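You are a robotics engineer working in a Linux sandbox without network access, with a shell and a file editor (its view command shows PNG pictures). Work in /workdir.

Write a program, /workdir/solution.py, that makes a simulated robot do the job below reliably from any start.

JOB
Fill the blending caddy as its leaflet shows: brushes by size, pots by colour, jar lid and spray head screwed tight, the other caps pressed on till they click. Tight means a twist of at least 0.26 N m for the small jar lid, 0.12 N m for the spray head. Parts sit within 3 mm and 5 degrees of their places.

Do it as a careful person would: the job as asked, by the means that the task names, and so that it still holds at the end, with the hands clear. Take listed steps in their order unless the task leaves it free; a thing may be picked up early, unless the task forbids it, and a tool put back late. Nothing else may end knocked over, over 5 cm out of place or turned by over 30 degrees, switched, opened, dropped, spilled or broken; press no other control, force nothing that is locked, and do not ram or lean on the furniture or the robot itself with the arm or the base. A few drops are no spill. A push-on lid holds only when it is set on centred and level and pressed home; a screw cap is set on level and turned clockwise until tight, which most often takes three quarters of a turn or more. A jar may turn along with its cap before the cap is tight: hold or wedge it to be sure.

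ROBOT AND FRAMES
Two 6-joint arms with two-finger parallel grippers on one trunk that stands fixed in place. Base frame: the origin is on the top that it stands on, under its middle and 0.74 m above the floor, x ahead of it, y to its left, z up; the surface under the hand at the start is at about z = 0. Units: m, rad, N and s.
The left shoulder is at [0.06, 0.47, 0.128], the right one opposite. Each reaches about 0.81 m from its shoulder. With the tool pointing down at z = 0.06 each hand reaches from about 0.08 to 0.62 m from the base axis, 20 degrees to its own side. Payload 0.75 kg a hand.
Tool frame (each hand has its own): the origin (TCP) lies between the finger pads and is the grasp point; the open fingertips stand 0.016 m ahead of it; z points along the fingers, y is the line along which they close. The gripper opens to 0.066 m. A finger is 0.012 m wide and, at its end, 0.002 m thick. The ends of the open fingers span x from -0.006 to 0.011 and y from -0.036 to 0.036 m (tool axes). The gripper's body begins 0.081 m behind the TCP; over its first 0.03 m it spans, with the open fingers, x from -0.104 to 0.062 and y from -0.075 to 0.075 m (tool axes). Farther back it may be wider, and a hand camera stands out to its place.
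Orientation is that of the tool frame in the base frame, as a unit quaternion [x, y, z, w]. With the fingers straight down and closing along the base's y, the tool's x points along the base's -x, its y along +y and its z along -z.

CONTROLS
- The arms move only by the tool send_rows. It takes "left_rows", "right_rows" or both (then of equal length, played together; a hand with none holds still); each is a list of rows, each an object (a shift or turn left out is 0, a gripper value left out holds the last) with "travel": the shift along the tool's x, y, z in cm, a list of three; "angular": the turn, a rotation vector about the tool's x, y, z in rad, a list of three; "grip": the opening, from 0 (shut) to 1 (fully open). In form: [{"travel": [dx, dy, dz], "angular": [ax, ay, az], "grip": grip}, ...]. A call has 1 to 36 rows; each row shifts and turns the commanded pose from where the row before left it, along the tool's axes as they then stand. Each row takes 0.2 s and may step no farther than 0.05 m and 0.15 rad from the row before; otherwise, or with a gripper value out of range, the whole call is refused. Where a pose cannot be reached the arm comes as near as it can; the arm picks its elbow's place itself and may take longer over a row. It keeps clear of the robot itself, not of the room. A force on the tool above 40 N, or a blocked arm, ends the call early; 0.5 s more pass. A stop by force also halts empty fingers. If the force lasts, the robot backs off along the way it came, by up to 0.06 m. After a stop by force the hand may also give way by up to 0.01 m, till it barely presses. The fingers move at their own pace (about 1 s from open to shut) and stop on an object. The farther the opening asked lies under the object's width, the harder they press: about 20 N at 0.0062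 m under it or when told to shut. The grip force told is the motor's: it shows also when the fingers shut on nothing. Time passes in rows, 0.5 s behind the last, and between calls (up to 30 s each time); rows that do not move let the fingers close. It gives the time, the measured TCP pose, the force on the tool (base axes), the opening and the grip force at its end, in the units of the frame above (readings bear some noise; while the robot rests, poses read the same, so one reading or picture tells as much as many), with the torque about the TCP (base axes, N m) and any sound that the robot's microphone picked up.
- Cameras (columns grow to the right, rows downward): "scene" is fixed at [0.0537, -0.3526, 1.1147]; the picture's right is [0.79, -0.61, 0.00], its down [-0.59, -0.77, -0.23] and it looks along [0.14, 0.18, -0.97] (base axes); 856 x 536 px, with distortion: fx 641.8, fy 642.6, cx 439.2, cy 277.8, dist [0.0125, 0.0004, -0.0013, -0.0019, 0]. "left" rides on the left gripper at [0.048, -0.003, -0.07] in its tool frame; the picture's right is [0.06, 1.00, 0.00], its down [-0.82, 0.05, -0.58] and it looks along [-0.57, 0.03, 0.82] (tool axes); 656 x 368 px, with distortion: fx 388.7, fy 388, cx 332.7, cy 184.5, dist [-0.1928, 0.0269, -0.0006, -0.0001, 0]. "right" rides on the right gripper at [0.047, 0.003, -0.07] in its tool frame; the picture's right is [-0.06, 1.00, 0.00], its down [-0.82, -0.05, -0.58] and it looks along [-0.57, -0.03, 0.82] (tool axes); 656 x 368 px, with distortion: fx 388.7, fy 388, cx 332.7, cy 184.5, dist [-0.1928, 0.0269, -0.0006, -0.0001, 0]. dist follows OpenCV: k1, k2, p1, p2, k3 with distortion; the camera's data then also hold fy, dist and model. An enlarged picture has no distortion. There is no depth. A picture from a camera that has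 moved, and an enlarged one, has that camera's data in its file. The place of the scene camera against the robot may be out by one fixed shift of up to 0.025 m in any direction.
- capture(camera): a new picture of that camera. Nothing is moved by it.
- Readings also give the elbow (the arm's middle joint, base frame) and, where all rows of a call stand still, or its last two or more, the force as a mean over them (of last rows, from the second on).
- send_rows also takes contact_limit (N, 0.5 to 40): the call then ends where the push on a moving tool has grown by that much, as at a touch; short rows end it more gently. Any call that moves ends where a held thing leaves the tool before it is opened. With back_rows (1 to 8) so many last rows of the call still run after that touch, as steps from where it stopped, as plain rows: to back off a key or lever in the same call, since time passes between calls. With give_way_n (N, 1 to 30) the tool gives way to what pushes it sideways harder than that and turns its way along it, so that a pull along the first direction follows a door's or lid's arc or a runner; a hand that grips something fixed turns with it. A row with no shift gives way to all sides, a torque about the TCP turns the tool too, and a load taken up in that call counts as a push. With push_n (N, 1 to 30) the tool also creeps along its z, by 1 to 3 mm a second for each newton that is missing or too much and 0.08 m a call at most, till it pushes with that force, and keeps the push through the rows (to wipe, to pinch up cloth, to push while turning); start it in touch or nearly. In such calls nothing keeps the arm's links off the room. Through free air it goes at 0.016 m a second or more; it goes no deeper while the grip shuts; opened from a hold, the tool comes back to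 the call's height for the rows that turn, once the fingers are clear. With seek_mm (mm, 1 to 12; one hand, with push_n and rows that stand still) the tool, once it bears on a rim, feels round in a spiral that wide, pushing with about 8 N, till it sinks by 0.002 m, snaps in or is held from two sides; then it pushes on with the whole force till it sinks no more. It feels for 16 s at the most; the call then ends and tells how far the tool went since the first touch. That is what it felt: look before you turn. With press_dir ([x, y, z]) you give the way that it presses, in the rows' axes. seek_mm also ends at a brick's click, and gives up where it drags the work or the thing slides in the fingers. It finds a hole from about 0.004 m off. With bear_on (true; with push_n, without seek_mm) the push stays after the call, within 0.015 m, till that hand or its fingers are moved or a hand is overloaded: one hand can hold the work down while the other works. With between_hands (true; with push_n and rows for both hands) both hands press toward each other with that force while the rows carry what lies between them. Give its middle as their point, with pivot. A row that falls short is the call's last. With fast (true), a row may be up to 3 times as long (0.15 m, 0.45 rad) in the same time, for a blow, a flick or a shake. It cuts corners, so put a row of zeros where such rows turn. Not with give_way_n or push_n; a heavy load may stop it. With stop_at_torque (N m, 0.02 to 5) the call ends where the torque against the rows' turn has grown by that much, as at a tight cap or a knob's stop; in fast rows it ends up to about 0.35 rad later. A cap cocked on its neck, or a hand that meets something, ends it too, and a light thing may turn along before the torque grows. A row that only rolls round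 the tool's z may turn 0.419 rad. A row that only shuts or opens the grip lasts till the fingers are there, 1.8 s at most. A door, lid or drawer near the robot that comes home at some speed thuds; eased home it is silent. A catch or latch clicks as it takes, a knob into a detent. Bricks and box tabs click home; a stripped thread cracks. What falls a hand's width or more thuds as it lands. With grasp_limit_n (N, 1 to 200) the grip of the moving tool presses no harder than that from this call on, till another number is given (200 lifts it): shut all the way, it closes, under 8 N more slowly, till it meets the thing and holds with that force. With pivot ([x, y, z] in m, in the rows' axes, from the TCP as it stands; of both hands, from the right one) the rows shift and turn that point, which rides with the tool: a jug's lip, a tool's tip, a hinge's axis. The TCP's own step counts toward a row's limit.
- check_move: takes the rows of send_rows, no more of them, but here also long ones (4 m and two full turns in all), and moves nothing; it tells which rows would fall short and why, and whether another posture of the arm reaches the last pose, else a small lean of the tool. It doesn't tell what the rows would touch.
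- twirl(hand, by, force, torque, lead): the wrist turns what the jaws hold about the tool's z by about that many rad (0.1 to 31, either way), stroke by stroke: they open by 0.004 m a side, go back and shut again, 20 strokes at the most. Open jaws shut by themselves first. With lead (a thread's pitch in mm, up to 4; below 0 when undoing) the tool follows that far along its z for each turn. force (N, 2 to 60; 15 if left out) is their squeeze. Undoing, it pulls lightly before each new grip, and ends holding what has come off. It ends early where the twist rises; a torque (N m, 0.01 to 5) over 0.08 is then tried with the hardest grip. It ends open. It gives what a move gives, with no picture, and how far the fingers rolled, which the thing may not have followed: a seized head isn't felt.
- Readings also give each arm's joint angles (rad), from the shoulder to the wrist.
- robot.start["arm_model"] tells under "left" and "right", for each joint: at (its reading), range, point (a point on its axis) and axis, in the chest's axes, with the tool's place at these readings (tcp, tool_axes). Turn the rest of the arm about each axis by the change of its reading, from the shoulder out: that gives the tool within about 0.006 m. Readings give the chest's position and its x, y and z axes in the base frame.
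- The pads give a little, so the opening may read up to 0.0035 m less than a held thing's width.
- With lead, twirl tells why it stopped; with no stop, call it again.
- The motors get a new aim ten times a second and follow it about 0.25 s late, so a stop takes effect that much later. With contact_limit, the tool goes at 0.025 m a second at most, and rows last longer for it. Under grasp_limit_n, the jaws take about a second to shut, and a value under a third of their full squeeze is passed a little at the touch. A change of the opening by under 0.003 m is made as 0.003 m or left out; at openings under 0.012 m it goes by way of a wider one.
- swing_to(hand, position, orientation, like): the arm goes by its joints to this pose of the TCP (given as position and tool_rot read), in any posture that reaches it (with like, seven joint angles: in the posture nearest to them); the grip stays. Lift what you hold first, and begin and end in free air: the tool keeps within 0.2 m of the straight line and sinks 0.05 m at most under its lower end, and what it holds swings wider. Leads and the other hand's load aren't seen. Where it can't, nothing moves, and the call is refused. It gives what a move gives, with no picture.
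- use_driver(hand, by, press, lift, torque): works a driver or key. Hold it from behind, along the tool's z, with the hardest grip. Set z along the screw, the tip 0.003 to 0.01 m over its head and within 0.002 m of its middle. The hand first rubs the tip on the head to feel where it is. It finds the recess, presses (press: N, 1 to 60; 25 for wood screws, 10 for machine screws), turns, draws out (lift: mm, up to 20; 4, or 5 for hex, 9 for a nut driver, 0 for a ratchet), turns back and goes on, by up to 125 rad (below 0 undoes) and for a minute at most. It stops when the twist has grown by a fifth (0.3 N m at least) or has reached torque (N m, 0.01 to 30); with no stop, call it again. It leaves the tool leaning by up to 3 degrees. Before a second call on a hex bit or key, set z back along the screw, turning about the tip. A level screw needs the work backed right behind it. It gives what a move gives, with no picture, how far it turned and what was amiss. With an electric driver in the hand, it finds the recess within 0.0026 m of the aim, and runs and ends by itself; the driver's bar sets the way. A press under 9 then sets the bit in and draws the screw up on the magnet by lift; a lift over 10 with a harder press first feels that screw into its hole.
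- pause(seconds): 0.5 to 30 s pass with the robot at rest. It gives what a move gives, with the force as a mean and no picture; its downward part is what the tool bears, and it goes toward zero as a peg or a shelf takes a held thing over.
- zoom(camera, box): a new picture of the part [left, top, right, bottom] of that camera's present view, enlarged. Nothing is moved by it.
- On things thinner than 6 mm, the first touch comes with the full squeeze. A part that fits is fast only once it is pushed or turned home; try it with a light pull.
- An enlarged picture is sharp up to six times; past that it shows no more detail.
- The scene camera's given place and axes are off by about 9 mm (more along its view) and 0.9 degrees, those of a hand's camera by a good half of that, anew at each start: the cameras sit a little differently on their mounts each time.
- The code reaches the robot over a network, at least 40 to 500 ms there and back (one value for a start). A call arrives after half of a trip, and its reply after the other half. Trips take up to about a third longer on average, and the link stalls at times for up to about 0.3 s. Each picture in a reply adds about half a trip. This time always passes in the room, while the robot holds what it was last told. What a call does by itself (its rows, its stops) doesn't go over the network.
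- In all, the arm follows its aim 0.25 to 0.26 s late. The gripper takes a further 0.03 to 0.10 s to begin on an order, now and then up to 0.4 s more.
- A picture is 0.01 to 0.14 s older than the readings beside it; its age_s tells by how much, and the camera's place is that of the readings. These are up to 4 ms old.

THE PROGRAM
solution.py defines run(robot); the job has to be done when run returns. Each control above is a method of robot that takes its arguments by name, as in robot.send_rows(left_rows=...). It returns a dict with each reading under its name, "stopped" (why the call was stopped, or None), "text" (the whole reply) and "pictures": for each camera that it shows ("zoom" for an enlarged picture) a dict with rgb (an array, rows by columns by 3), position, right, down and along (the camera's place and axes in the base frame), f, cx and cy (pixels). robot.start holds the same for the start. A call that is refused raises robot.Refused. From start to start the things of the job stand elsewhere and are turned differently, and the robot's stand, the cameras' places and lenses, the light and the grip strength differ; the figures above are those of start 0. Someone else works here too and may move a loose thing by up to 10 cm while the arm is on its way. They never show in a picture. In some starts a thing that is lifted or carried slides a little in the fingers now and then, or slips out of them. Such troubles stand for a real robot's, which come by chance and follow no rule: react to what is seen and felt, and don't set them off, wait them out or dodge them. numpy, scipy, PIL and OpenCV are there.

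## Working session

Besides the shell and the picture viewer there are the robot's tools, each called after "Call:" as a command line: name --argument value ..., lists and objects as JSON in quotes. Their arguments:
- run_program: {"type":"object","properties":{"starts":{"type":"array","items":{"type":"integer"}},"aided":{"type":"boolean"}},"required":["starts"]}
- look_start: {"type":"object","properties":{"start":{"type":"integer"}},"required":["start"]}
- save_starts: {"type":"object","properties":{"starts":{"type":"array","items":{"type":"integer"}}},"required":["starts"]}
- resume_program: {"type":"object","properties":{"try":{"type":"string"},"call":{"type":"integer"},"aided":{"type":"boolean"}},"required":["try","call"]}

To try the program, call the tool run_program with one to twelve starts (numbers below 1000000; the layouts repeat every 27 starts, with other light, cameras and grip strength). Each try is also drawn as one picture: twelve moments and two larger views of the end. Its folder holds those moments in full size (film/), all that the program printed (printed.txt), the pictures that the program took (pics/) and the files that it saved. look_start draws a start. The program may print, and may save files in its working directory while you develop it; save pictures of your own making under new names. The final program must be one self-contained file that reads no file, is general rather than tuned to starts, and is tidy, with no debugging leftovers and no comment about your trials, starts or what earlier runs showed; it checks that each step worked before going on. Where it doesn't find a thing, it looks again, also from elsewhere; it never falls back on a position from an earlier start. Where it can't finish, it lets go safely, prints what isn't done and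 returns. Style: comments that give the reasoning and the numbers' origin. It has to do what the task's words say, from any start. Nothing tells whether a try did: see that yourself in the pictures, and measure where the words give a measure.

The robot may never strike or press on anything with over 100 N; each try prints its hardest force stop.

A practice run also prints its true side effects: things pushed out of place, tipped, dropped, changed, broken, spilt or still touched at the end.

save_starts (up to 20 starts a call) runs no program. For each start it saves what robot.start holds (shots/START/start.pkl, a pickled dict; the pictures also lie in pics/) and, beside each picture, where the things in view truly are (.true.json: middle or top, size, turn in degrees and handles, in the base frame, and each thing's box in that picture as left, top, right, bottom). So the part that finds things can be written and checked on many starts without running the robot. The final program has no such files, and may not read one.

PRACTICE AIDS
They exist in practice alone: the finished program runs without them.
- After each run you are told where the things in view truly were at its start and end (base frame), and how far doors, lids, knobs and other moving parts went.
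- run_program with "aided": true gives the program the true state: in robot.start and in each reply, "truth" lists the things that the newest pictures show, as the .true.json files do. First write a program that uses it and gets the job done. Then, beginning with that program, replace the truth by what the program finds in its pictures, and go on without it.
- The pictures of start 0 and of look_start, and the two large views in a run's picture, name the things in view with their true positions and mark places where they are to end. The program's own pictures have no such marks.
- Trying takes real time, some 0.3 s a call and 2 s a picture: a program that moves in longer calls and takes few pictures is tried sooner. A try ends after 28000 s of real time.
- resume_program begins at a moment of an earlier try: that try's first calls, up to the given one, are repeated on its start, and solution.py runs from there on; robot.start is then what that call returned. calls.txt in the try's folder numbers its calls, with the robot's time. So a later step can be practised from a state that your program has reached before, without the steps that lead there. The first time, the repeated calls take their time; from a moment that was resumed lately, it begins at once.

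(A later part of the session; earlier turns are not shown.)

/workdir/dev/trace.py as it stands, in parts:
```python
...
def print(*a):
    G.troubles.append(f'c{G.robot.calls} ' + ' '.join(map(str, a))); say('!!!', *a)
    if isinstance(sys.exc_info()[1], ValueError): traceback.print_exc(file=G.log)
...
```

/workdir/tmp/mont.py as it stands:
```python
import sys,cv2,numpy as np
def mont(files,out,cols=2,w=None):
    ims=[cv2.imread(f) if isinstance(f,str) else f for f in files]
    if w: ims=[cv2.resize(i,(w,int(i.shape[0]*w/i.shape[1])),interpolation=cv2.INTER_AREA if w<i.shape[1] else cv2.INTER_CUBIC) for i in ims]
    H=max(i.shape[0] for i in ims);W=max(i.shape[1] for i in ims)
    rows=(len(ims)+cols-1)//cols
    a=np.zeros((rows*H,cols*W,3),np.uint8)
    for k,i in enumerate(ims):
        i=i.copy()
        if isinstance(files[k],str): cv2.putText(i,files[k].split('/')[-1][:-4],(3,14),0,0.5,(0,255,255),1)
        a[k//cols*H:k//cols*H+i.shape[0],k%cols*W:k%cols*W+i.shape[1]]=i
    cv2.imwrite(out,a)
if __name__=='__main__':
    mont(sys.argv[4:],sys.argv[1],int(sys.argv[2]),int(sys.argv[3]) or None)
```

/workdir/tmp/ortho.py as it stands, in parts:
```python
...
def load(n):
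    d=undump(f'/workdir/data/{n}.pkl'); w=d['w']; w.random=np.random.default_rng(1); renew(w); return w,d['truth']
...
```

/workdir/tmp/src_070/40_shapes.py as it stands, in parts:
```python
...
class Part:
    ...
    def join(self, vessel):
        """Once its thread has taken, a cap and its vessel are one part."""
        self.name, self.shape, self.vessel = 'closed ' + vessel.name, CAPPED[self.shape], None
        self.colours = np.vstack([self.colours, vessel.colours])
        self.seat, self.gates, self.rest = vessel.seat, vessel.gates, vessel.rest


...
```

View /workdir/tmp/m1.png

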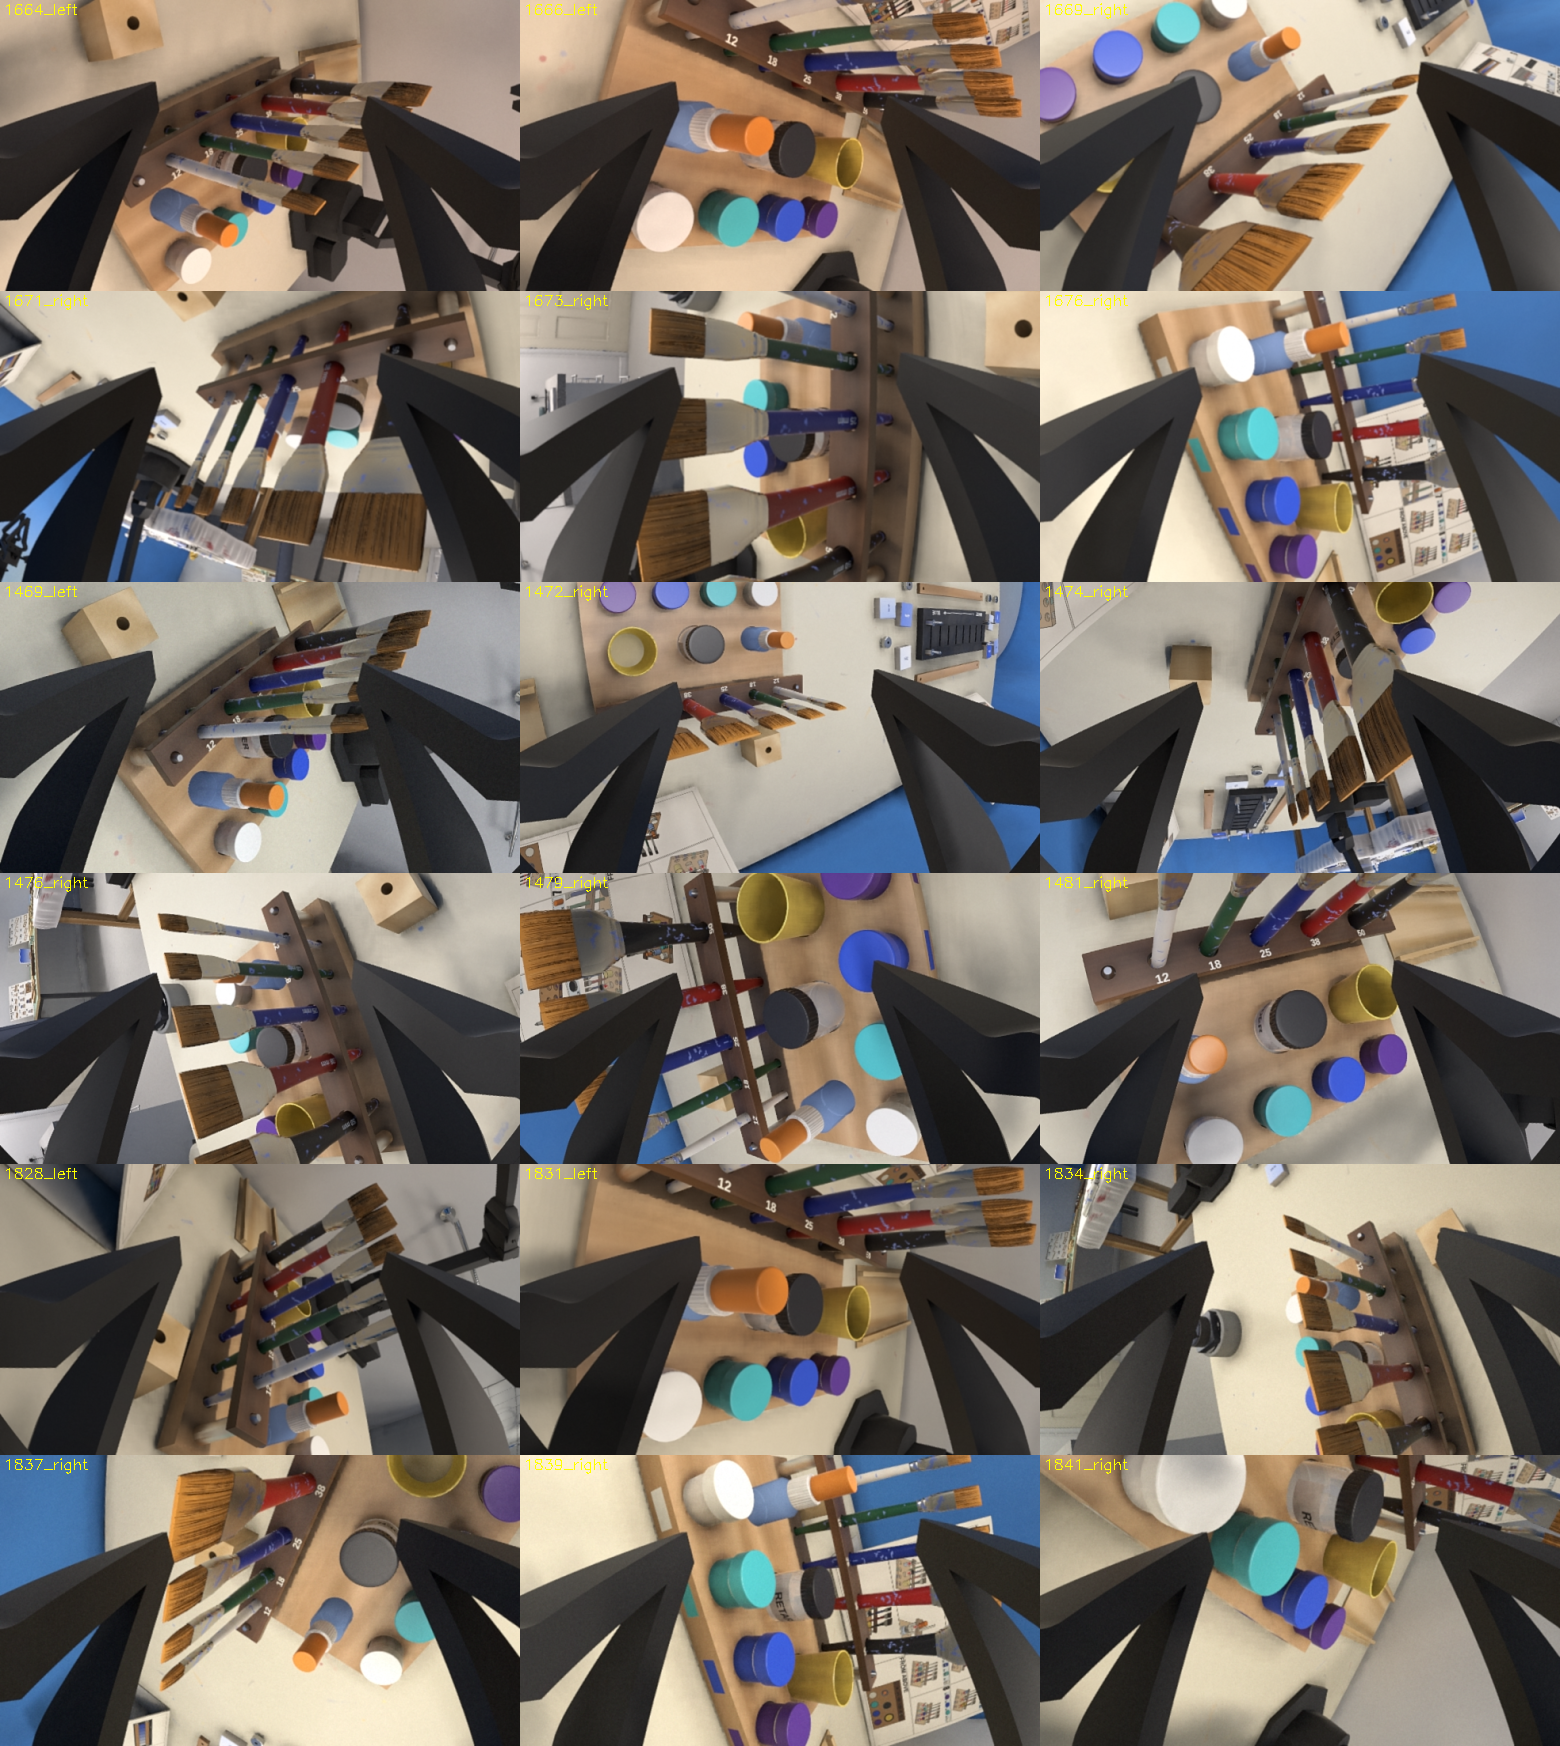

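```bash
cd /workdir/tmp; cat ../runs/070_start1009/pics/1676_right.json; cat > caps.py <<'E'
import sys,json,glob,cv2,numpy as np
from mont import mont
def crops(run,start,c):
    cx,cy,a=c; co,si=np.cos(np.radians(a)),np.sin(np.radians(a))
    W=lambda x,y,z:np.array([cx+co*x-si*y,cy+si*x+co*y,z])/1e3
    fs=sorted(glob.glob(f'../runs/{run}_start{start}/pics/*.png'),key=lambda f:int(f.split('/')[-1].split('_')[0]))[-7:]
    out=[]
    for p,r in ((W(-90,3,85),.055),(W(0,3,55),.05),(W(66,-65,45),.07)):
        best=None
        for f in fs:
            j=json.load(open(f[:-3]+'json')); d=p-np.array(j['position']); x,y,z=(d@np.array(j[k]) for k in('right','down','along'))
            if z<.05: continue
            x/=z;y/=z;r2=x*x+y*y
            if r2>1.2: continue
            g=1-.19*r2+.027*r2*r2; u,v=j['cx']+j['f']*x*g,j['cy']+j['f']*y*g; R=j['f']*r/z
            dl=np.array([[co,si],[-si,co]])@(-d[:2])
            side=np.hypot(*d[:2])/np.linalg.norm(d)
            s=min(u,656-u,v,368-v,R*.7)/(R*.7)*3+side+(dl[1]<.03)*1-2*(abs(u-330)>135 and v>90)
            if best is None or s>best[0]: best=(s,f,u,v,R)
        _,f,u,v,R=best; im=cv2.imread(f); k=130/R
        im=cv2.warpAffine(im,np.array([[k,0,130-k*u],[0,k,130-k*v]]),(260,260),flags=cv2.INTER_CUBIC)
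        cv2.putText(im,str(start),(3,16),0,.55,(0,255,255),2); out.append(im)
    return out
E
python3 - <<'E'
from caps import *
C={1009:(286,-222,-86),1010:(284,-171,-92),1011:(201,-116,92),1012:(290,-219,-88),1013:(307,-169,-93),1014:(296,-177,-90),1015:(271,-120,-93),1016:(304,-174,-89),1017:(297,-214,-91),1018:(295,-220,-90),1019:(295,-220,-90),1020:(283,-170,-85)}
mont([i for s,c in C.items() for i in crops('070',s,c)],'m1.png',6)
E
```

```text
{"position": [0.0266, -0.1397, 0.1945], "right": [0.3805, -0.1981, 0.9033], "down": [-0.3835, -0.9226, -0.0408], "along": [0.8415, -0.3309, -0.4271], "f": 388.7, "cx": 332.7, "cy": 184.5, "fy": 388.0, "dist": [-0.1928, 0.0269, -0.0006, -0.0001, 0], "model": "radial", "age_s": 0.102}
```

View /workdir/tmp/m1.png

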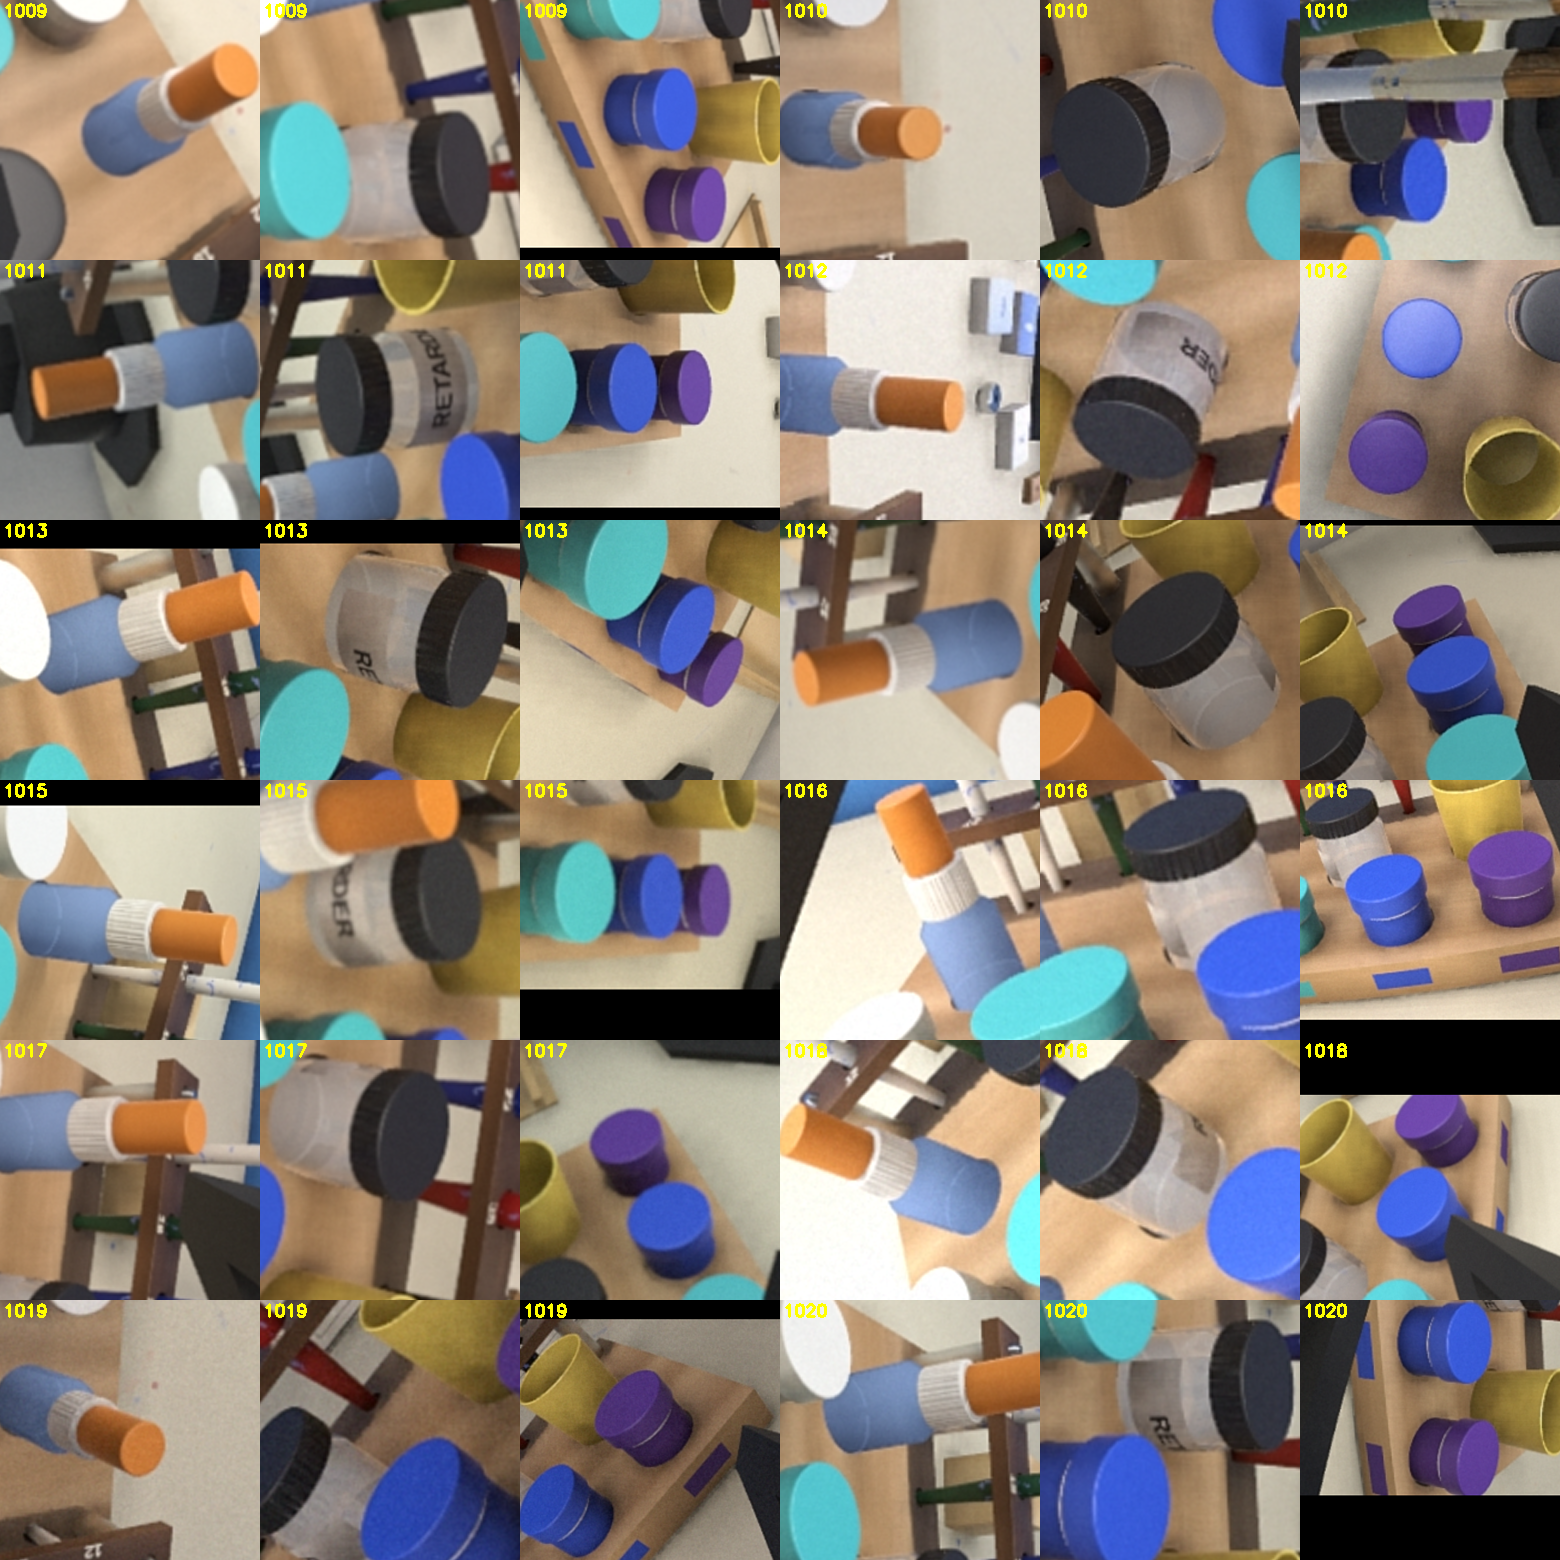

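```bash
cd /workdir; cat dev/trace.py; sed -n 1,318p src/20_arm.py | sed -n '150,318p'
```

```text
# ---- tracing (development only) ----
import builtins
class G: aims = 0; robot = None; log = None; raw = None; n = 0; fits = []; truth = {}; troubles = []; stats = []; job = None
def say(*a):
    builtins.print(f'c{G.robot.calls} t{G.robot.now:.0f}', *a, file=G.log, flush=True)
def print(*a):
    G.troubles.append(f'c{G.robot.calls} ' + ' '.join(map(str, a))); say('!!!', *a)
    if isinstance(sys.exc_info()[1], ValueError): traceback.print_exc(file=G.log)
def mm(v): return '(' + ' '.join(f'{x * 1e3:.1f}' for x in np.ravel(v)) + ')'
def dg(v): return '(' + ' '.join(f'{x / DEG:.1f}' for x in np.ravel(v)) + ')'
def lean_of(h): return np.degrees(np.arctan2(-(h.pose[2, 0]), -h.pose[2, 2]))
def extra(r): return ' | '.join(l for l in r['text'].split('\n') if l and not l.startswith(('left', 'right', 'chest', 'time', 'truth')))[:200]
def wrap(cls, name):
    def deco(g):
        f = getattr(cls, name); setattr(cls, name, lambda self, *a, **k: g(f, self, *a, **k))
    return deco
_fit2 = Fit.__init__
def _fit3(self, views, shape, *a, **k):
    _fit2(self, views, shape, *a, **k); self.shape = shape; G.fits = G.fits[-12:] + [self]
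Fit.__init__ = _fit3
def shot(tag, view, *pairs):
    im = None
    for shape, pose, col in pairs: im = overlay(view, shape, pose, im, col)
    cv2.imwrite(f'c{view.call:04d}_{tag}.jpg', im[:, :, ::-1], [cv2.IMWRITE_JPEG_QUALITY, 85])
def fit_of(pose):
    return next((f for f in G.fits[::-1] if np.allclose(f.pose, pose, atol=1e-7)), G.fits[-1])
def q(f): return f'{f.count:.0f}/{len(f.hits)}'
@wrap(Workplace, 'picture')
def _(f, w, arm):
    v = f(w, arm); v.call = G.robot.calls; t = G.robot.last.get('truth', []); t = t['things'] if isinstance(t, dict) else t
    for x in t: G.truth[x['name']] = x
    if w.stocked: KEPT.append(dict(call=v.call, readings=v.readings, opening=v.opening, arm=arm.name, truth=t, caddy=w.caddy, held=arm.held and arm.held.name, grasp=arm.grasp, first=arm.first_grasp))
    return v
KEPT = []
@wrap(Arm, 'take_readings')
def _(f, arm, r):
    f(arm, r)
    if G.raw: builtins.print(f'c{G.robot.calls} t{G.robot.now:.1f} {arm.name[0]} {sys._getframe(2).f_code.co_name} at {mm(arm.tool[:3, 3])} miss {mm((arm.tool - arm.tool_at(getattr(arm, "goal", arm.angles)))[:3, 3])} F {r[arm.name + "_ft_force"]} M {r[arm.name + "_moment"]} w {arm.opening * 1e3:.1f} {r[arm.name + "_finger_force"]} {extra(r)}', file=G.raw, flush=True)
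    if G.log and 'heard' in r['text']: say('   ', [l for l in r['text'].split('\n') if 'heard' in l])
import sys
@wrap(Hands, 'sight_part')
def _(f, w, v, part):
    before = part.pose
    try: pose = f(w, v, part)
    except Trouble:
        shot('lost', v, (part.shape, before, (255, 0, 0))); raise
    ft = fit_of(pose); say(f'  sight {q(ft)} merit {merit_of(ft, [v], part, .9):.2f} moved {mm((pose - before)[:3, 3])} turned {dg(untwist(pose @ inverse(before))[:3])}')
    shot('part', v, (part.shape, before, (255, 0, 0)), (part.shape, pose, (0, 255, 0))); return pose
@wrap(Hands, 'take')
def _(f, w, part, hold):
    arm = hold.arm; say(f' take {part.name} {arm.name} lean {lean_of(hold):.0f} head {heading(hold.pose[:3, 1]) / DEG:.0f} w {hold.width * 1e3:.1f} gap {hold.gap * 1e3:.1f} at {mm(part.pose[:3, 3])}')
    f(w, part, hold); say(f'  held w {arm.opening * 1e3:.1f} off {mm(untwist(arm.grasp @ arm.hold.pose)[3:])} ease {arm.ease(arm.angles):.1f}'); return arm
@wrap(Hands, 'sight_held')
def _(f, w, arm, v):
    before = arm.grasp; share = f(w, arm, v); ft = fit_of(v.tool @ arm.grasp); d = untwist(shift(-PAD) @ arm.grasp @ inverse(before) @ shift(PAD))
    say(f'  in hand {q(ft)} slip {dg(d[:3])} {mm(d[3:])} w {arm.opening * 1e3:.1f}'); G.held = [(arm.held.shape, v.tool @ before, (255, 0, 0)), (ft.shape, ft.pose, (0, 255, 0))]; shot('held', v, *G.held); return share
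@wrap(Hands, 'sight_caddy')
def _(f, w, v, bar):
    before, arm = w.caddy, v.arm
    if arm.held is None: G.held = []
    try: pose = f(w, v, bar)
    except Trouble:
        say(f'  caddy {q(G.fits[-1])}'); shot('held', v, *G.held, (CADDY, G.fits[-1].pose, (0, 255, 255))); raise
    ft = G.fits[-1]; s = arm.held.seat if arm.held else np.eye(4)
    say(f'  caddy {q(ft)} seat moved {mm((ft.pose @ s - before @ s)[:3, 3])}'); arm.held and shot('held', v, *G.held, (CADDY, pose, (0, 255, 255))); return pose
@wrap(Hands, 'descend')
def _(f, w, arm, tool, touch):
    h = f(w, arm, tool, touch); say(f'  descend touch {touch * 1e3:.0f} -> {h * 1e3:.1f} side {mm((arm.tool - tool)[:2, 3])}' + (' BLOCKED' if h > arm.held.rest else ' AIR' if h == DEEPEST else '')); return h
@wrap(Arm, 'seek')
def _(f, arm):
    before = arm.tool; f(arm); say('  seek', mm((arm.tool - before)[:3, 3]), extra(G.robot.last)); G.stats.append('seek:' + arm.held.name)
@wrap(Fitter, 'press')
def _(f, w, arm, tool):
    was = clicked(arm); f(w, arm, tool); say(f'  press (clicked before {was}) -> {clicked(arm)} at {mm((arm.tool - tool)[:3, 3])}')
@wrap(Fitter, 'insert')
def _(f, w, arm, seat):
    G.aims = 0; say(f' insert {arm.held.name} ease {arm.ease(arm.angles):.1f}')
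    try: f(w, arm, seat)
    finally:
        if G.aims > 1: G.stats.append(f'{arm.held.name}x{G.aims}')
@wrap(Fitter, 'aim')
def _(f, w, arm, seat):
    G.aims += 1; return f(w, arm, seat)
@wrap(Fitter, 'run_down')
def _(f, w, arm):
    z = arm.tool[2, 3]; f(w, arm); say(f'  run down: sunk {(z - arm.tool[2, 3]) * 1e3:.1f} to {mm((arm.tool @ arm.grasp - w.seat_of(arm.held))[:3, 3])}')
@wrap(Fitter, 'sight_foot')
def _(f, w, helper, vessel, pose):
    new = f(w, helper, vessel, pose); ft = G.fits[-1]; say(f'  foot {q(ft)} moved {mm((ft.pose - pose)[:3, 3])}'); shot('foot', ft.views[0], (vessel.shape, pose, (255, 0, 0)), (vessel.shape, ft.pose, (0, 255, 0))); return new
@wrap(Arm, 'roll')
def _(f, arm, angle):
    m = f(arm, angle); G.rolls.append(f'{m:.2f}' if angle > .1 else f'f{m:.2f}' if angle > 0 else '/'); return m
@wrap(Fitter, 'twist_tight')
def _(f, w, arm, helper):
    G.rolls = []; r = 0
    try: r = f(w, arm, helper); return r
    finally: say('  twist', ' '.join(G.rolls), f'=> {r:.2f}'); G.stats.append(f'T{r:.2f}')
@wrap(Job, 'seen_seated')
def _(f, w, views, part, bar):
    before = part.pose; ok = f(w, views, part, bar); ft = G.fits[-1]; off = inverse(w.seat_of(part)) @ ft.pose; d = untwist(off); v = views[0]
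    say(f'  seated {part.name} {q(ft)} merit {merit_of(ft, views, part, .9):.2f} off {mm(d[3:])} {dg(d[:3])} mid {mm(spot(off, part.shape.top / 2 * Z)[:2])}' + ' LOST' * (not ok) + (' true ' + true_off(w, part) if isinstance(part.shape, Brush) else ''))
    if len(views) < 4 or not ok:
        for v in views: shot('seated', v, (part.shape, before, (255, 0, 0)), (part.shape, ft.pose, (0, 255, 0)))
    return ok
_bristle_end = bristle_end
def bristle_end(view, shape, top):
    G.end = m, a, e = _bristle_end(view, shape, top); im = view.rgb.copy()
    for s in (-1, 1): cv2.circle(im, tuple(np.rint(view.pixels(e + s * shape.radius * turn(2, a)[:3, 0])[0]).astype(int)), 3, (0, 255, 0), -1)
    cv2.circle(im, tuple(np.rint(view.pixels(top)[0]).astype(int)), 3, (255, 0, 0), -1)
    cv2.imwrite(f'c{G.robot.calls:04d}_top.jpg', im[:, :, ::-1], [cv2.IMWRITE_JPEG_QUALITY, 85]); return G.end
@wrap(Job, 'sight_brush')
def _(f, w, part):
    f(w, part); off = inverse(w.seat_of(part)) @ part.pose
    say(f'  top {part.name} m {G.end[0]:.2f} lean {mm(spot(off, part.shape.top * Z)[:2])} spin {heading(off[:3, 0]) / DEG:.1f}' + ' ASKEW' * int(part.askew) + ' true ' + true_off(w, part))
    if part.askew: G.stats.append('~' + part.name[:3])
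@wrap(Job, 'straighten')
def _(f, w, brushes):
    say('== straighten'); save(w); G.stats.append('|'); f(w, brushes)
def true_off(w, part):
    x, c = G.truth.get(part.name.replace('brush', 'blending brush')), G.truth.get('blending caddy')
    if x is None: return ''
    frame = w.caddy.copy(); frame[:2, 3] = c['centre'][:2]
    return f"{mm(spot(inverse(frame @ part.seat), x['centre'])[:2])} tilt {x['tilt']} yaw {(x['yaw'] - c['yaw'] + 45) % 90 - 45:.0f}"
@wrap(Workplace, 'fit_caddy')
def _(f, w, views, pose):
    ft = f(w, views, pose); d = untwist(inverse(w.caddy) @ ft.pose); say(f'  fit caddy {q(ft)} {mm(d[3:])} {dg(d[2])}'); return ft
@wrap(Fitter, 'work_in')
def _(f, w, arm, tool):
    G.n = 0; r = f(w, arm, tool)
    if G.n: G.stats.append(f'{arm.held.name}:{G.n}{"+" if r else "-"}')
    return r
for _name in ('tap', 'hook'):
    @wrap(Fitter, _name)
    def _(f, w, arm, tool, rim, name=_name):
        G.n += 1; say('  ' + name); return f(w, arm, tool, rim)
@wrap(Job, 'look_again')
def _(f, w):
    say('== final look'); save(w); f(w); say(' to do', [p.name for p in w.to_do()]); G.stats.append('final:' + ','.join(p.name for p in w.to_do()))
@wrap(Workplace, 'search')
def _(f, w, part):
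    before = {p: p.pose for p in w.parts.values()}; say('search', part.name)
    try: f(w, part)
    finally: say(' found', {p.name: mm(spot(p.pose, p.shape.top / 2 * Z) - spot(b, p.shape.top / 2 * Z)) + f' up {p.pose[2, 2]:.2f} z {spot(p.pose, p.shape.top / 2 * Z)[2]:.3f}' + ' LOST' * bool(p.lost) for p, b in before.items() if b is not None and (p is part or length((p.pose - b)[:3, 3]) > .003)})
def save(w):
    keep = w.views, w.sightings, w.random, w.mishaps; w.views, w.sightings, w.random, w.mishaps = [], [], None, None
    dump(f'w{G.robot.calls}.pkl', w); w.views, w.sightings, w.random, w.mishaps = keep
for _name in ('install', 'stage'):
    @wrap(Job, _name)
    def _(f, w, part, name=_name):
        if name == 'install': say('==', part.name); save(w)
        return f(w, part)
@wrap(Workplace, 'take_stock')
def _(f, w):
    if RESUME is None: f(w); say('stocked', [p.name for p in w.parts.values() if p.lost], round(w.wall, 3), [l[:2, 3].round(3).tolist() for l in w.leaflets]); save(w)
@wrap(Workplace, 'calibrate')
def _(f, w):
    if RESUME is None: f(w); say('calibrated', len(w.sightings))
STAGE = False
@wrap(Job, 'prepare')
def _(f, w):
    G.job = w
    if RESUME is None or STAGE: f(w)
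def judge():
    """Offsets of the parts from their seats by the last truth (aided runs only)."""
    if not G.truth: return ''
    w = G.job; r = G.robot.capture(camera='scene'); t = r.get('truth', []); t = t['things'] if isinstance(t, dict) else t
    for x in t: G.truth[x['name']] = x
    pickle.dump((G.truth, w.caddy), open('end.pkl', 'wb'))
    c = G.truth['blending caddy']; frame = w.caddy.copy(); frame[:2, 3] = c['centre'][:2]; out = []
    for name, x in G.truth.items():
        key = name.replace('blending ', '').replace('paint ', '').replace('small mist ', '').replace('small retarder ', '').replace('rinse ', '').replace('brush bridge', 'bridge').replace('pot lid', 'lid')
        part = leaflet_parts().get(key)
        if part is None: continue
        d = spot(inverse(frame), x['centre']) - spot(part.seat, part.shape.top / 2 * Z); off = length(d[:2]) / MM
        yaw = (x['yaw'] - heading(frame[:3, 0]) / DEG + 45) % 90 - 45
        if 'brush' in key: out.append(f'{key[:3]} {off:.1f}/{x["tilt"]}/{yaw:.0f}')
        elif off < 20 and not key.endswith(' lid') and (off > 2.2 or x['tilt'] > 2 or abs(d[2]) > 2 * MM) or off > 20 and not key.endswith(' lid') and G.job.parts[key].seated or key.endswith(' lid') and off < 20 and (off > 2.2 or x['tilt'] > 2 or abs(d[2]) > 2 * MM): out.append(f'{key} {mm(d)}/{x["tilt"]}')
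    return ' | '.join(out)
RESUME = None
_run, _Job = run, Job
def run(robot):
    global Job
    G.robot = Spy(robot); G.log, G.raw = open('log.txt', 'w'), open('raw.txt', 'w'); t = time.process_time()
    if RESUME:
        w = undump(RESUME, G.robot); w.random = np.random.default_rng(2); G.robot.calls = int(RESUME.split('/w')[-1][:-4]); w.robot = G.robot; w.mishaps = Trouble, robot.Refused, ValueError
        for a in w.arms: a.robot = G.robot
        Job = lambda robot: w
    try: _run(G.robot)
    except Exception: builtins.print(traceback.format_exc()[-1200:]); traceback.print_exc(file=G.log)
    pickle.dump(KEPT, open('kept.pkl', 'wb'))
    with contextlib.suppress(Exception): builtins.print(judge())
    builtins.print(G.robot.stamp(), f'cpu {time.process_time() - t:.0f}', ' '.join(G.stats)); builtins.print('\n'.join(G.troubles)[-1200:])
@wrap(Arm, 'follow')
def _(f, arm, *legs, **k):
    start = arm.angles
    try: f(arm, *legs, **k)
    except Trouble as e:
        if 'fell short' in str(e):
            say('SHORT from', start.round(2), 'goal', arm.goal.round(2), 'at', arm.angles.round(2), [l[:330] for l in G.robot.last['text'].split('\n') if not re.match(r'(left|right)_|chest|time|truth', l)])
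            pickle.dump((legs, k, arm.name, arm.errors, arm.angles, G.robot.last['text']), open(f'short{G.robot.calls}.pkl', 'wb'))
        raise
import re
@wrap(Job, 'stand_up')
def _(f, w, part):
    say('== up', part.name); f(w, part)
@wrap(Job, 'pinch_for')
def _(f, w, part):
    h = f(w, part); say('  pinch', h and f'{h.arm.name} z {spot(h.pose, PAD)[2] * 1e3:.0f} lean {lean_of(h):.0f} head {heading(h.pose[:3, 1]) / DEG:.0f}'); return h
        return self.tool_at(self.angles)

    @property
    def mount(self):
        return self.stated_mount @ self.mount_error

    def cargo(self):
        return [] if self.held is None else [solid.at(self.tool @ self.grasp) for solid in self.held.shape.bulk]

    def holds_its_width(self):
        """The pads give, so that the opening reads up to 3.5 mm less than the part is wide."""
        return max(self.hold.width - 5 * MM, 0.8 * MM) < self.opening < self.hold.width + 2 * MM

    # -- talking to the robot --

    def take_readings(self, reply):
        """Joint readings come in steps of 0.1 degree; the TCP's 0.1 mm steps sharpen them."""
        coarse = np.array(reply[self.name + '_joint angles'])[[0, 1, 3, 4, 5, 6]] * self.signs
        frames = self.shoulder @ link_frames(coarse)
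        pivots, axes = joint_axes(frames)
        lever = np.cross(axes, frames[6, :3, 3] - pivots).T
        miss = np.array(reply[self.name + '_position']) - frames[6, :3, 3]
        self.readings = coarse + lever.T @ np.linalg.solve(lever @ lever.T + 0.06 ** 2 * np.eye(3), miss)
        self.opening = reply[self.name + '_gripper_width']
        self.moment = np.array(reply[self.name + '_moment'])
        self.heard += ' '.join(line for line in reply['text'].split('\n') if line.startswith('heard'))

    def commands(self, path, sides, load=None):
        """Motor commands that bring the joints to these angles and let the tool bear a load."""
        frames = link_frames(path)
        weight = weight_torques(frames)
        torque = -weight
        if load is not None:
            torque = torque + joint_torques(frames, frames[..., 6, :3, 3], load[:3], load[3:])
        lag = sides * (FRICTION_LAG + FRICTION_LAG_PER_LOAD * abs(torque))
        return path - self.offsets - self.flex * weight + GIVE * torque + lag + self.trim

    def take_hold(self):
        """Command the pose that the arm is in. After a stop the commanded pose isn't known."""
        command = self.commands(self.angles, 0 * self.sides)
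        pose = self.stated_tool(command)
        like = np.insert(command * self.signs, 2, 0)
        try:
            reply = self.robot.swing_to(hand=self.name, position=pose[:3, 3].tolist(), like=like.tolist(),
                                        orientation=Rotation.from_matrix(pose[:3, :3]).as_quat().tolist())
        except self.robot.Refused as refusal:
            raise Trouble(f'the {self.name} arm takes no command: {refusal}')
        self.sent = pose
        self.take_readings(reply)

    def send(self, commands, grips=None):
        """Send motor commands, one per row."""
        if self.sent is None:
            self.take_hold()
        self.send_poses(self.stated_tool(commands), grips)

    def send_poses(self, poses, grips=None):
        """Send tool poses as the robot reckons them, in as many calls as it takes."""
        rows, last = [], self.sent
        for index, pose in enumerate(poses):
            step = untwist(inverse(last) @ pose)
            pieces = int(max(length(step[:3]) / 0.148, length(step[3:]) / 0.049)) + 1
            for piece in range(1, pieces + 1):
                part = untwist(inverse(twist(step * (piece - 1) / pieces)) @ twist(step * piece / pieces))
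                rows.append({'travel': (part[3:] * 100).tolist(), 'angular': part[:3].tolist()})
                if grips is not None:
                    rows[-1]['grip'] = float(np.clip(grips[index] / FULL_OPENING, 0, 1))
            last = pose
        for first in range(0, len(rows), MAX_ROWS):
            self.sent = None
            reply = self.robot.send_rows(**{self.name + '_rows': rows[first:first + MAX_ROWS]})
            self.take_readings(reply)
            if reply['stopped']:
                raise Trouble(f'the {self.name} arm was stopped: {reply["stopped"]}')
        self.sent = last

    # -- moving --

    def timed(self, path, speed):
        """One set of angles per row along a path, starting and ending gently."""
        steps = untwist(inverse(self.tool_at(path[:-1])) @ self.tool_at(path[1:]))
        rows = np.max([length(steps[:, 3:]) / 0.035, length(steps[:, :3]) / 0.135,
                       abs(np.diff(path, axis=0)).max(1) / 0.16], 0) / speed
        along = np.r_[0, np.cumsum(rows + 1e-9)]
        count = int(np.ceil(along[-1] + min(2, along[-1])))
        pace = np.minimum(np.minimum(np.arange(1, count + 1), np.arange(count, 0, -1)), 3)
        marks = np.cumsum(pace) / pace.sum() * along[-1]
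        return np.stack([np.interp(marks, along, column) for column in path.T], 1)

    def follow(self, *legs, speed=1.0, opening=None, load=None, free=True):
        """Go along paths in joint space, slowing down between them. A free move has to arrive."""
        anchor = self.angles
        path = np.vstack([self.timed(leg, speed) for leg in legs])
        self.trim = self.trim * np.exp(-span(anchor, path[-1]) / 0.1)
        sides = []
        for angles in path:
            going = abs(angles - anchor) > 0.003    # less than that is within the scatter
            self.sides = np.where(going, np.sign(angles - anchor), self.sides)
            anchor = np.where(going, angles, anchor)
            sides.append(self.sides)
        self.goal = path[-1]
        self.send(self.commands(path, np.array(sides), load), None if opening is None else [opening] * len(path))
        miss = length((self.tool - self.tool_at(self.goal))[:3, 3])
        if free and miss > 0.02:    # nearly stretched, the arm stops up to 0.01 m short by friction alone
            self.sent = None
            raise Trouble(f'the {self.name} arm fell short by {miss:.3f} m')

    def guide(self, pose, touching=False, load=None):
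        """One short step that also makes up for what the last one missed. It tells how far the
        tool stays above the pose. Where it may touch something, only a slow drift in height is made up for."""
        now, aim = self.angles, self.tool_at(self.goal)
        if touching:
            aim[2, 3] = np.clip(aim[2, 3], self.tool[2, 3] - 0.4 * MM, self.tool[2, 3] + 0.4 * MM)
        aim, goal = self.angles_for(np.array([aim, pose]))
        if np.isnan([aim, goal]).any():
            raise Trouble(f'the {self.name} arm is at the end of its reach')
        # At a gain under a half, joints that stick and slip do not overshoot. Four steps leave about 0.5 mm.
        self.trim = self.trim + 0.45 * (aim - now)
        self.sides = np.clip((goal - now) / 0.002, -1, 1)
        self.goal = goal
        self.send(self.commands(goal[None], self.sides, load))
        return self.tool[2, 3] - pose[2, 3]

    def ease(self, angles):
        """1 for postures well within the arm's ranges, down to 0 where it is hard to steer."""
        readings = angles - self.offsets
        spare = np.minimum(readings - JOINT_LOW - [0, 0, 0.145, 0, 0, 0], JOINT_HIGH - readings)
        return np.clip(spare / [0.3, 0.3, 0.5, 0.3, 0.35, 0.3], 0, 1).min(-1)

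    def line(self, *poses, start=None):
        """The joint path that takes the tool straight from pose to pose."""
        start = self.angles if start is None else start
        tools, last = [], self.tool_at(start)
        for pose in poses:
            step = untwist(inverse(last) @ pose)
            count = int(max(length(step[:3]) / 0.03, length(step[3:]) / 0.006)) + 1
            tools.append(last @ twist(np.arange(1, count + 1)[:, None] / count * step))
            last = pose
        path = np.vstack([start, self.angles_for(np.concatenate(tools))])
        if not abs(np.diff(path, axis=0)).max() < 0.35:
            raise Trouble(f'the {self.name} arm cannot go straight there')
        return path

    def seek(self):
        """Let the tool feel round for a hole in a small spiral, pressing down lightly."""
        down = -self.tool[2, :3]
        reply = self.robot.send_rows(**{self.name + '_rows': [{}, {}]}, push_n=8, seek_mm=3, press_dir=down.tolist())
        self.take_readings(reply)
        self.sent, self.goal = None, self.angles

    def roll(self, angle):
        """Turn the last joint alone. It tells the moment against that turn, with the joint's friction."""
        if self.sent is None:
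            self.take_hold()
        steps = np.linspace(0, angle, int(abs(angle) / 0.14) + 2)[1:]
        self.send_poses(self.sent @ turn(2, steps))
        self.goal = self.angles
        return -np.sign(angle) * self.moment @ self.stated_tool(self.readings)[:3, 2]

    def grip(self, opening, force=200):
        """Move the fingers only, and wait for them. They squeeze with a force (N), or as hard as they can."""
        if self.sent is None:
            self.take_hold()
        row = {'grip': float(np.clip(opening / FULL_OPENING, 0, 1))}
        reply = self.robot.send_rows(**{self.name + '_rows': [row]}, grasp_limit_n=force)
        self.take_readings(reply)
        if reply['stopped']:
            self.sent = None
```

```bash
cd /workdir; python3 - <<'E'
import glob
for s in (1013,1011):
    d=f'runs/070_start{s}'
    L=[l.split() for l in open(d+'/calls.txt')]
    pics=sorted(glob.glob(d+'/pics/*.png'),key=lambda f:int(f.split('/')[-1].split('_')[0]))
    print(s,len(L),len(pics),sum(l[3]=='capture' for l in L),L[:3])
    print(' '.join(p.split('/')[-1][:-4] for p in pics if 'left' in p and int(p.split('/')[-1].split('_')[0])>300))
E
```

```text
1013 1773 280 232 [['1', '1.3', 's', 'swing_to'], ['2', '3.2', 's', 'send_rows'], ['3', '4.2', 's', 'swing_to']]
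770_left 781_left 828_left 837_left 838_left 857_left 859_left 868_left 869_left 888_left 891_left 901_left 977_left 982_left 1008_left 1070_left 1082_left 1382_left 1388_left 1414_left 1441_left 1643_left 1653_left 1736_left 1744_left 1745_left 1765_left 1767_left 1775_left 1776_left 1798_left 1828_left 1831_left
1011 1421 203 180 [['1', '1.1', 's', 'swing_to'], ['2', '2.4', 's', 'send_rows'], ['3', '3.2', 's', 'swing_to']]
552_left 564_left 565_left 606_left 609_left 617_left 618_left 706_left 722_left 724_left 734_left 796_left 806_left 876_left 881_left 1037_left 1042_left 1069_left 1154_left 1162_left 1163_left 1182_left 1185_left 1195_left 1196_left 1215_left 1217_left 1226_left 1227_left 1247_left 1281_left 1291_left 1292_left 1312_left 1314_left 1324_left 1325_left 1345_left 1384_left 1393_left 1454_left 1458_left 1468_left 1470_left
```

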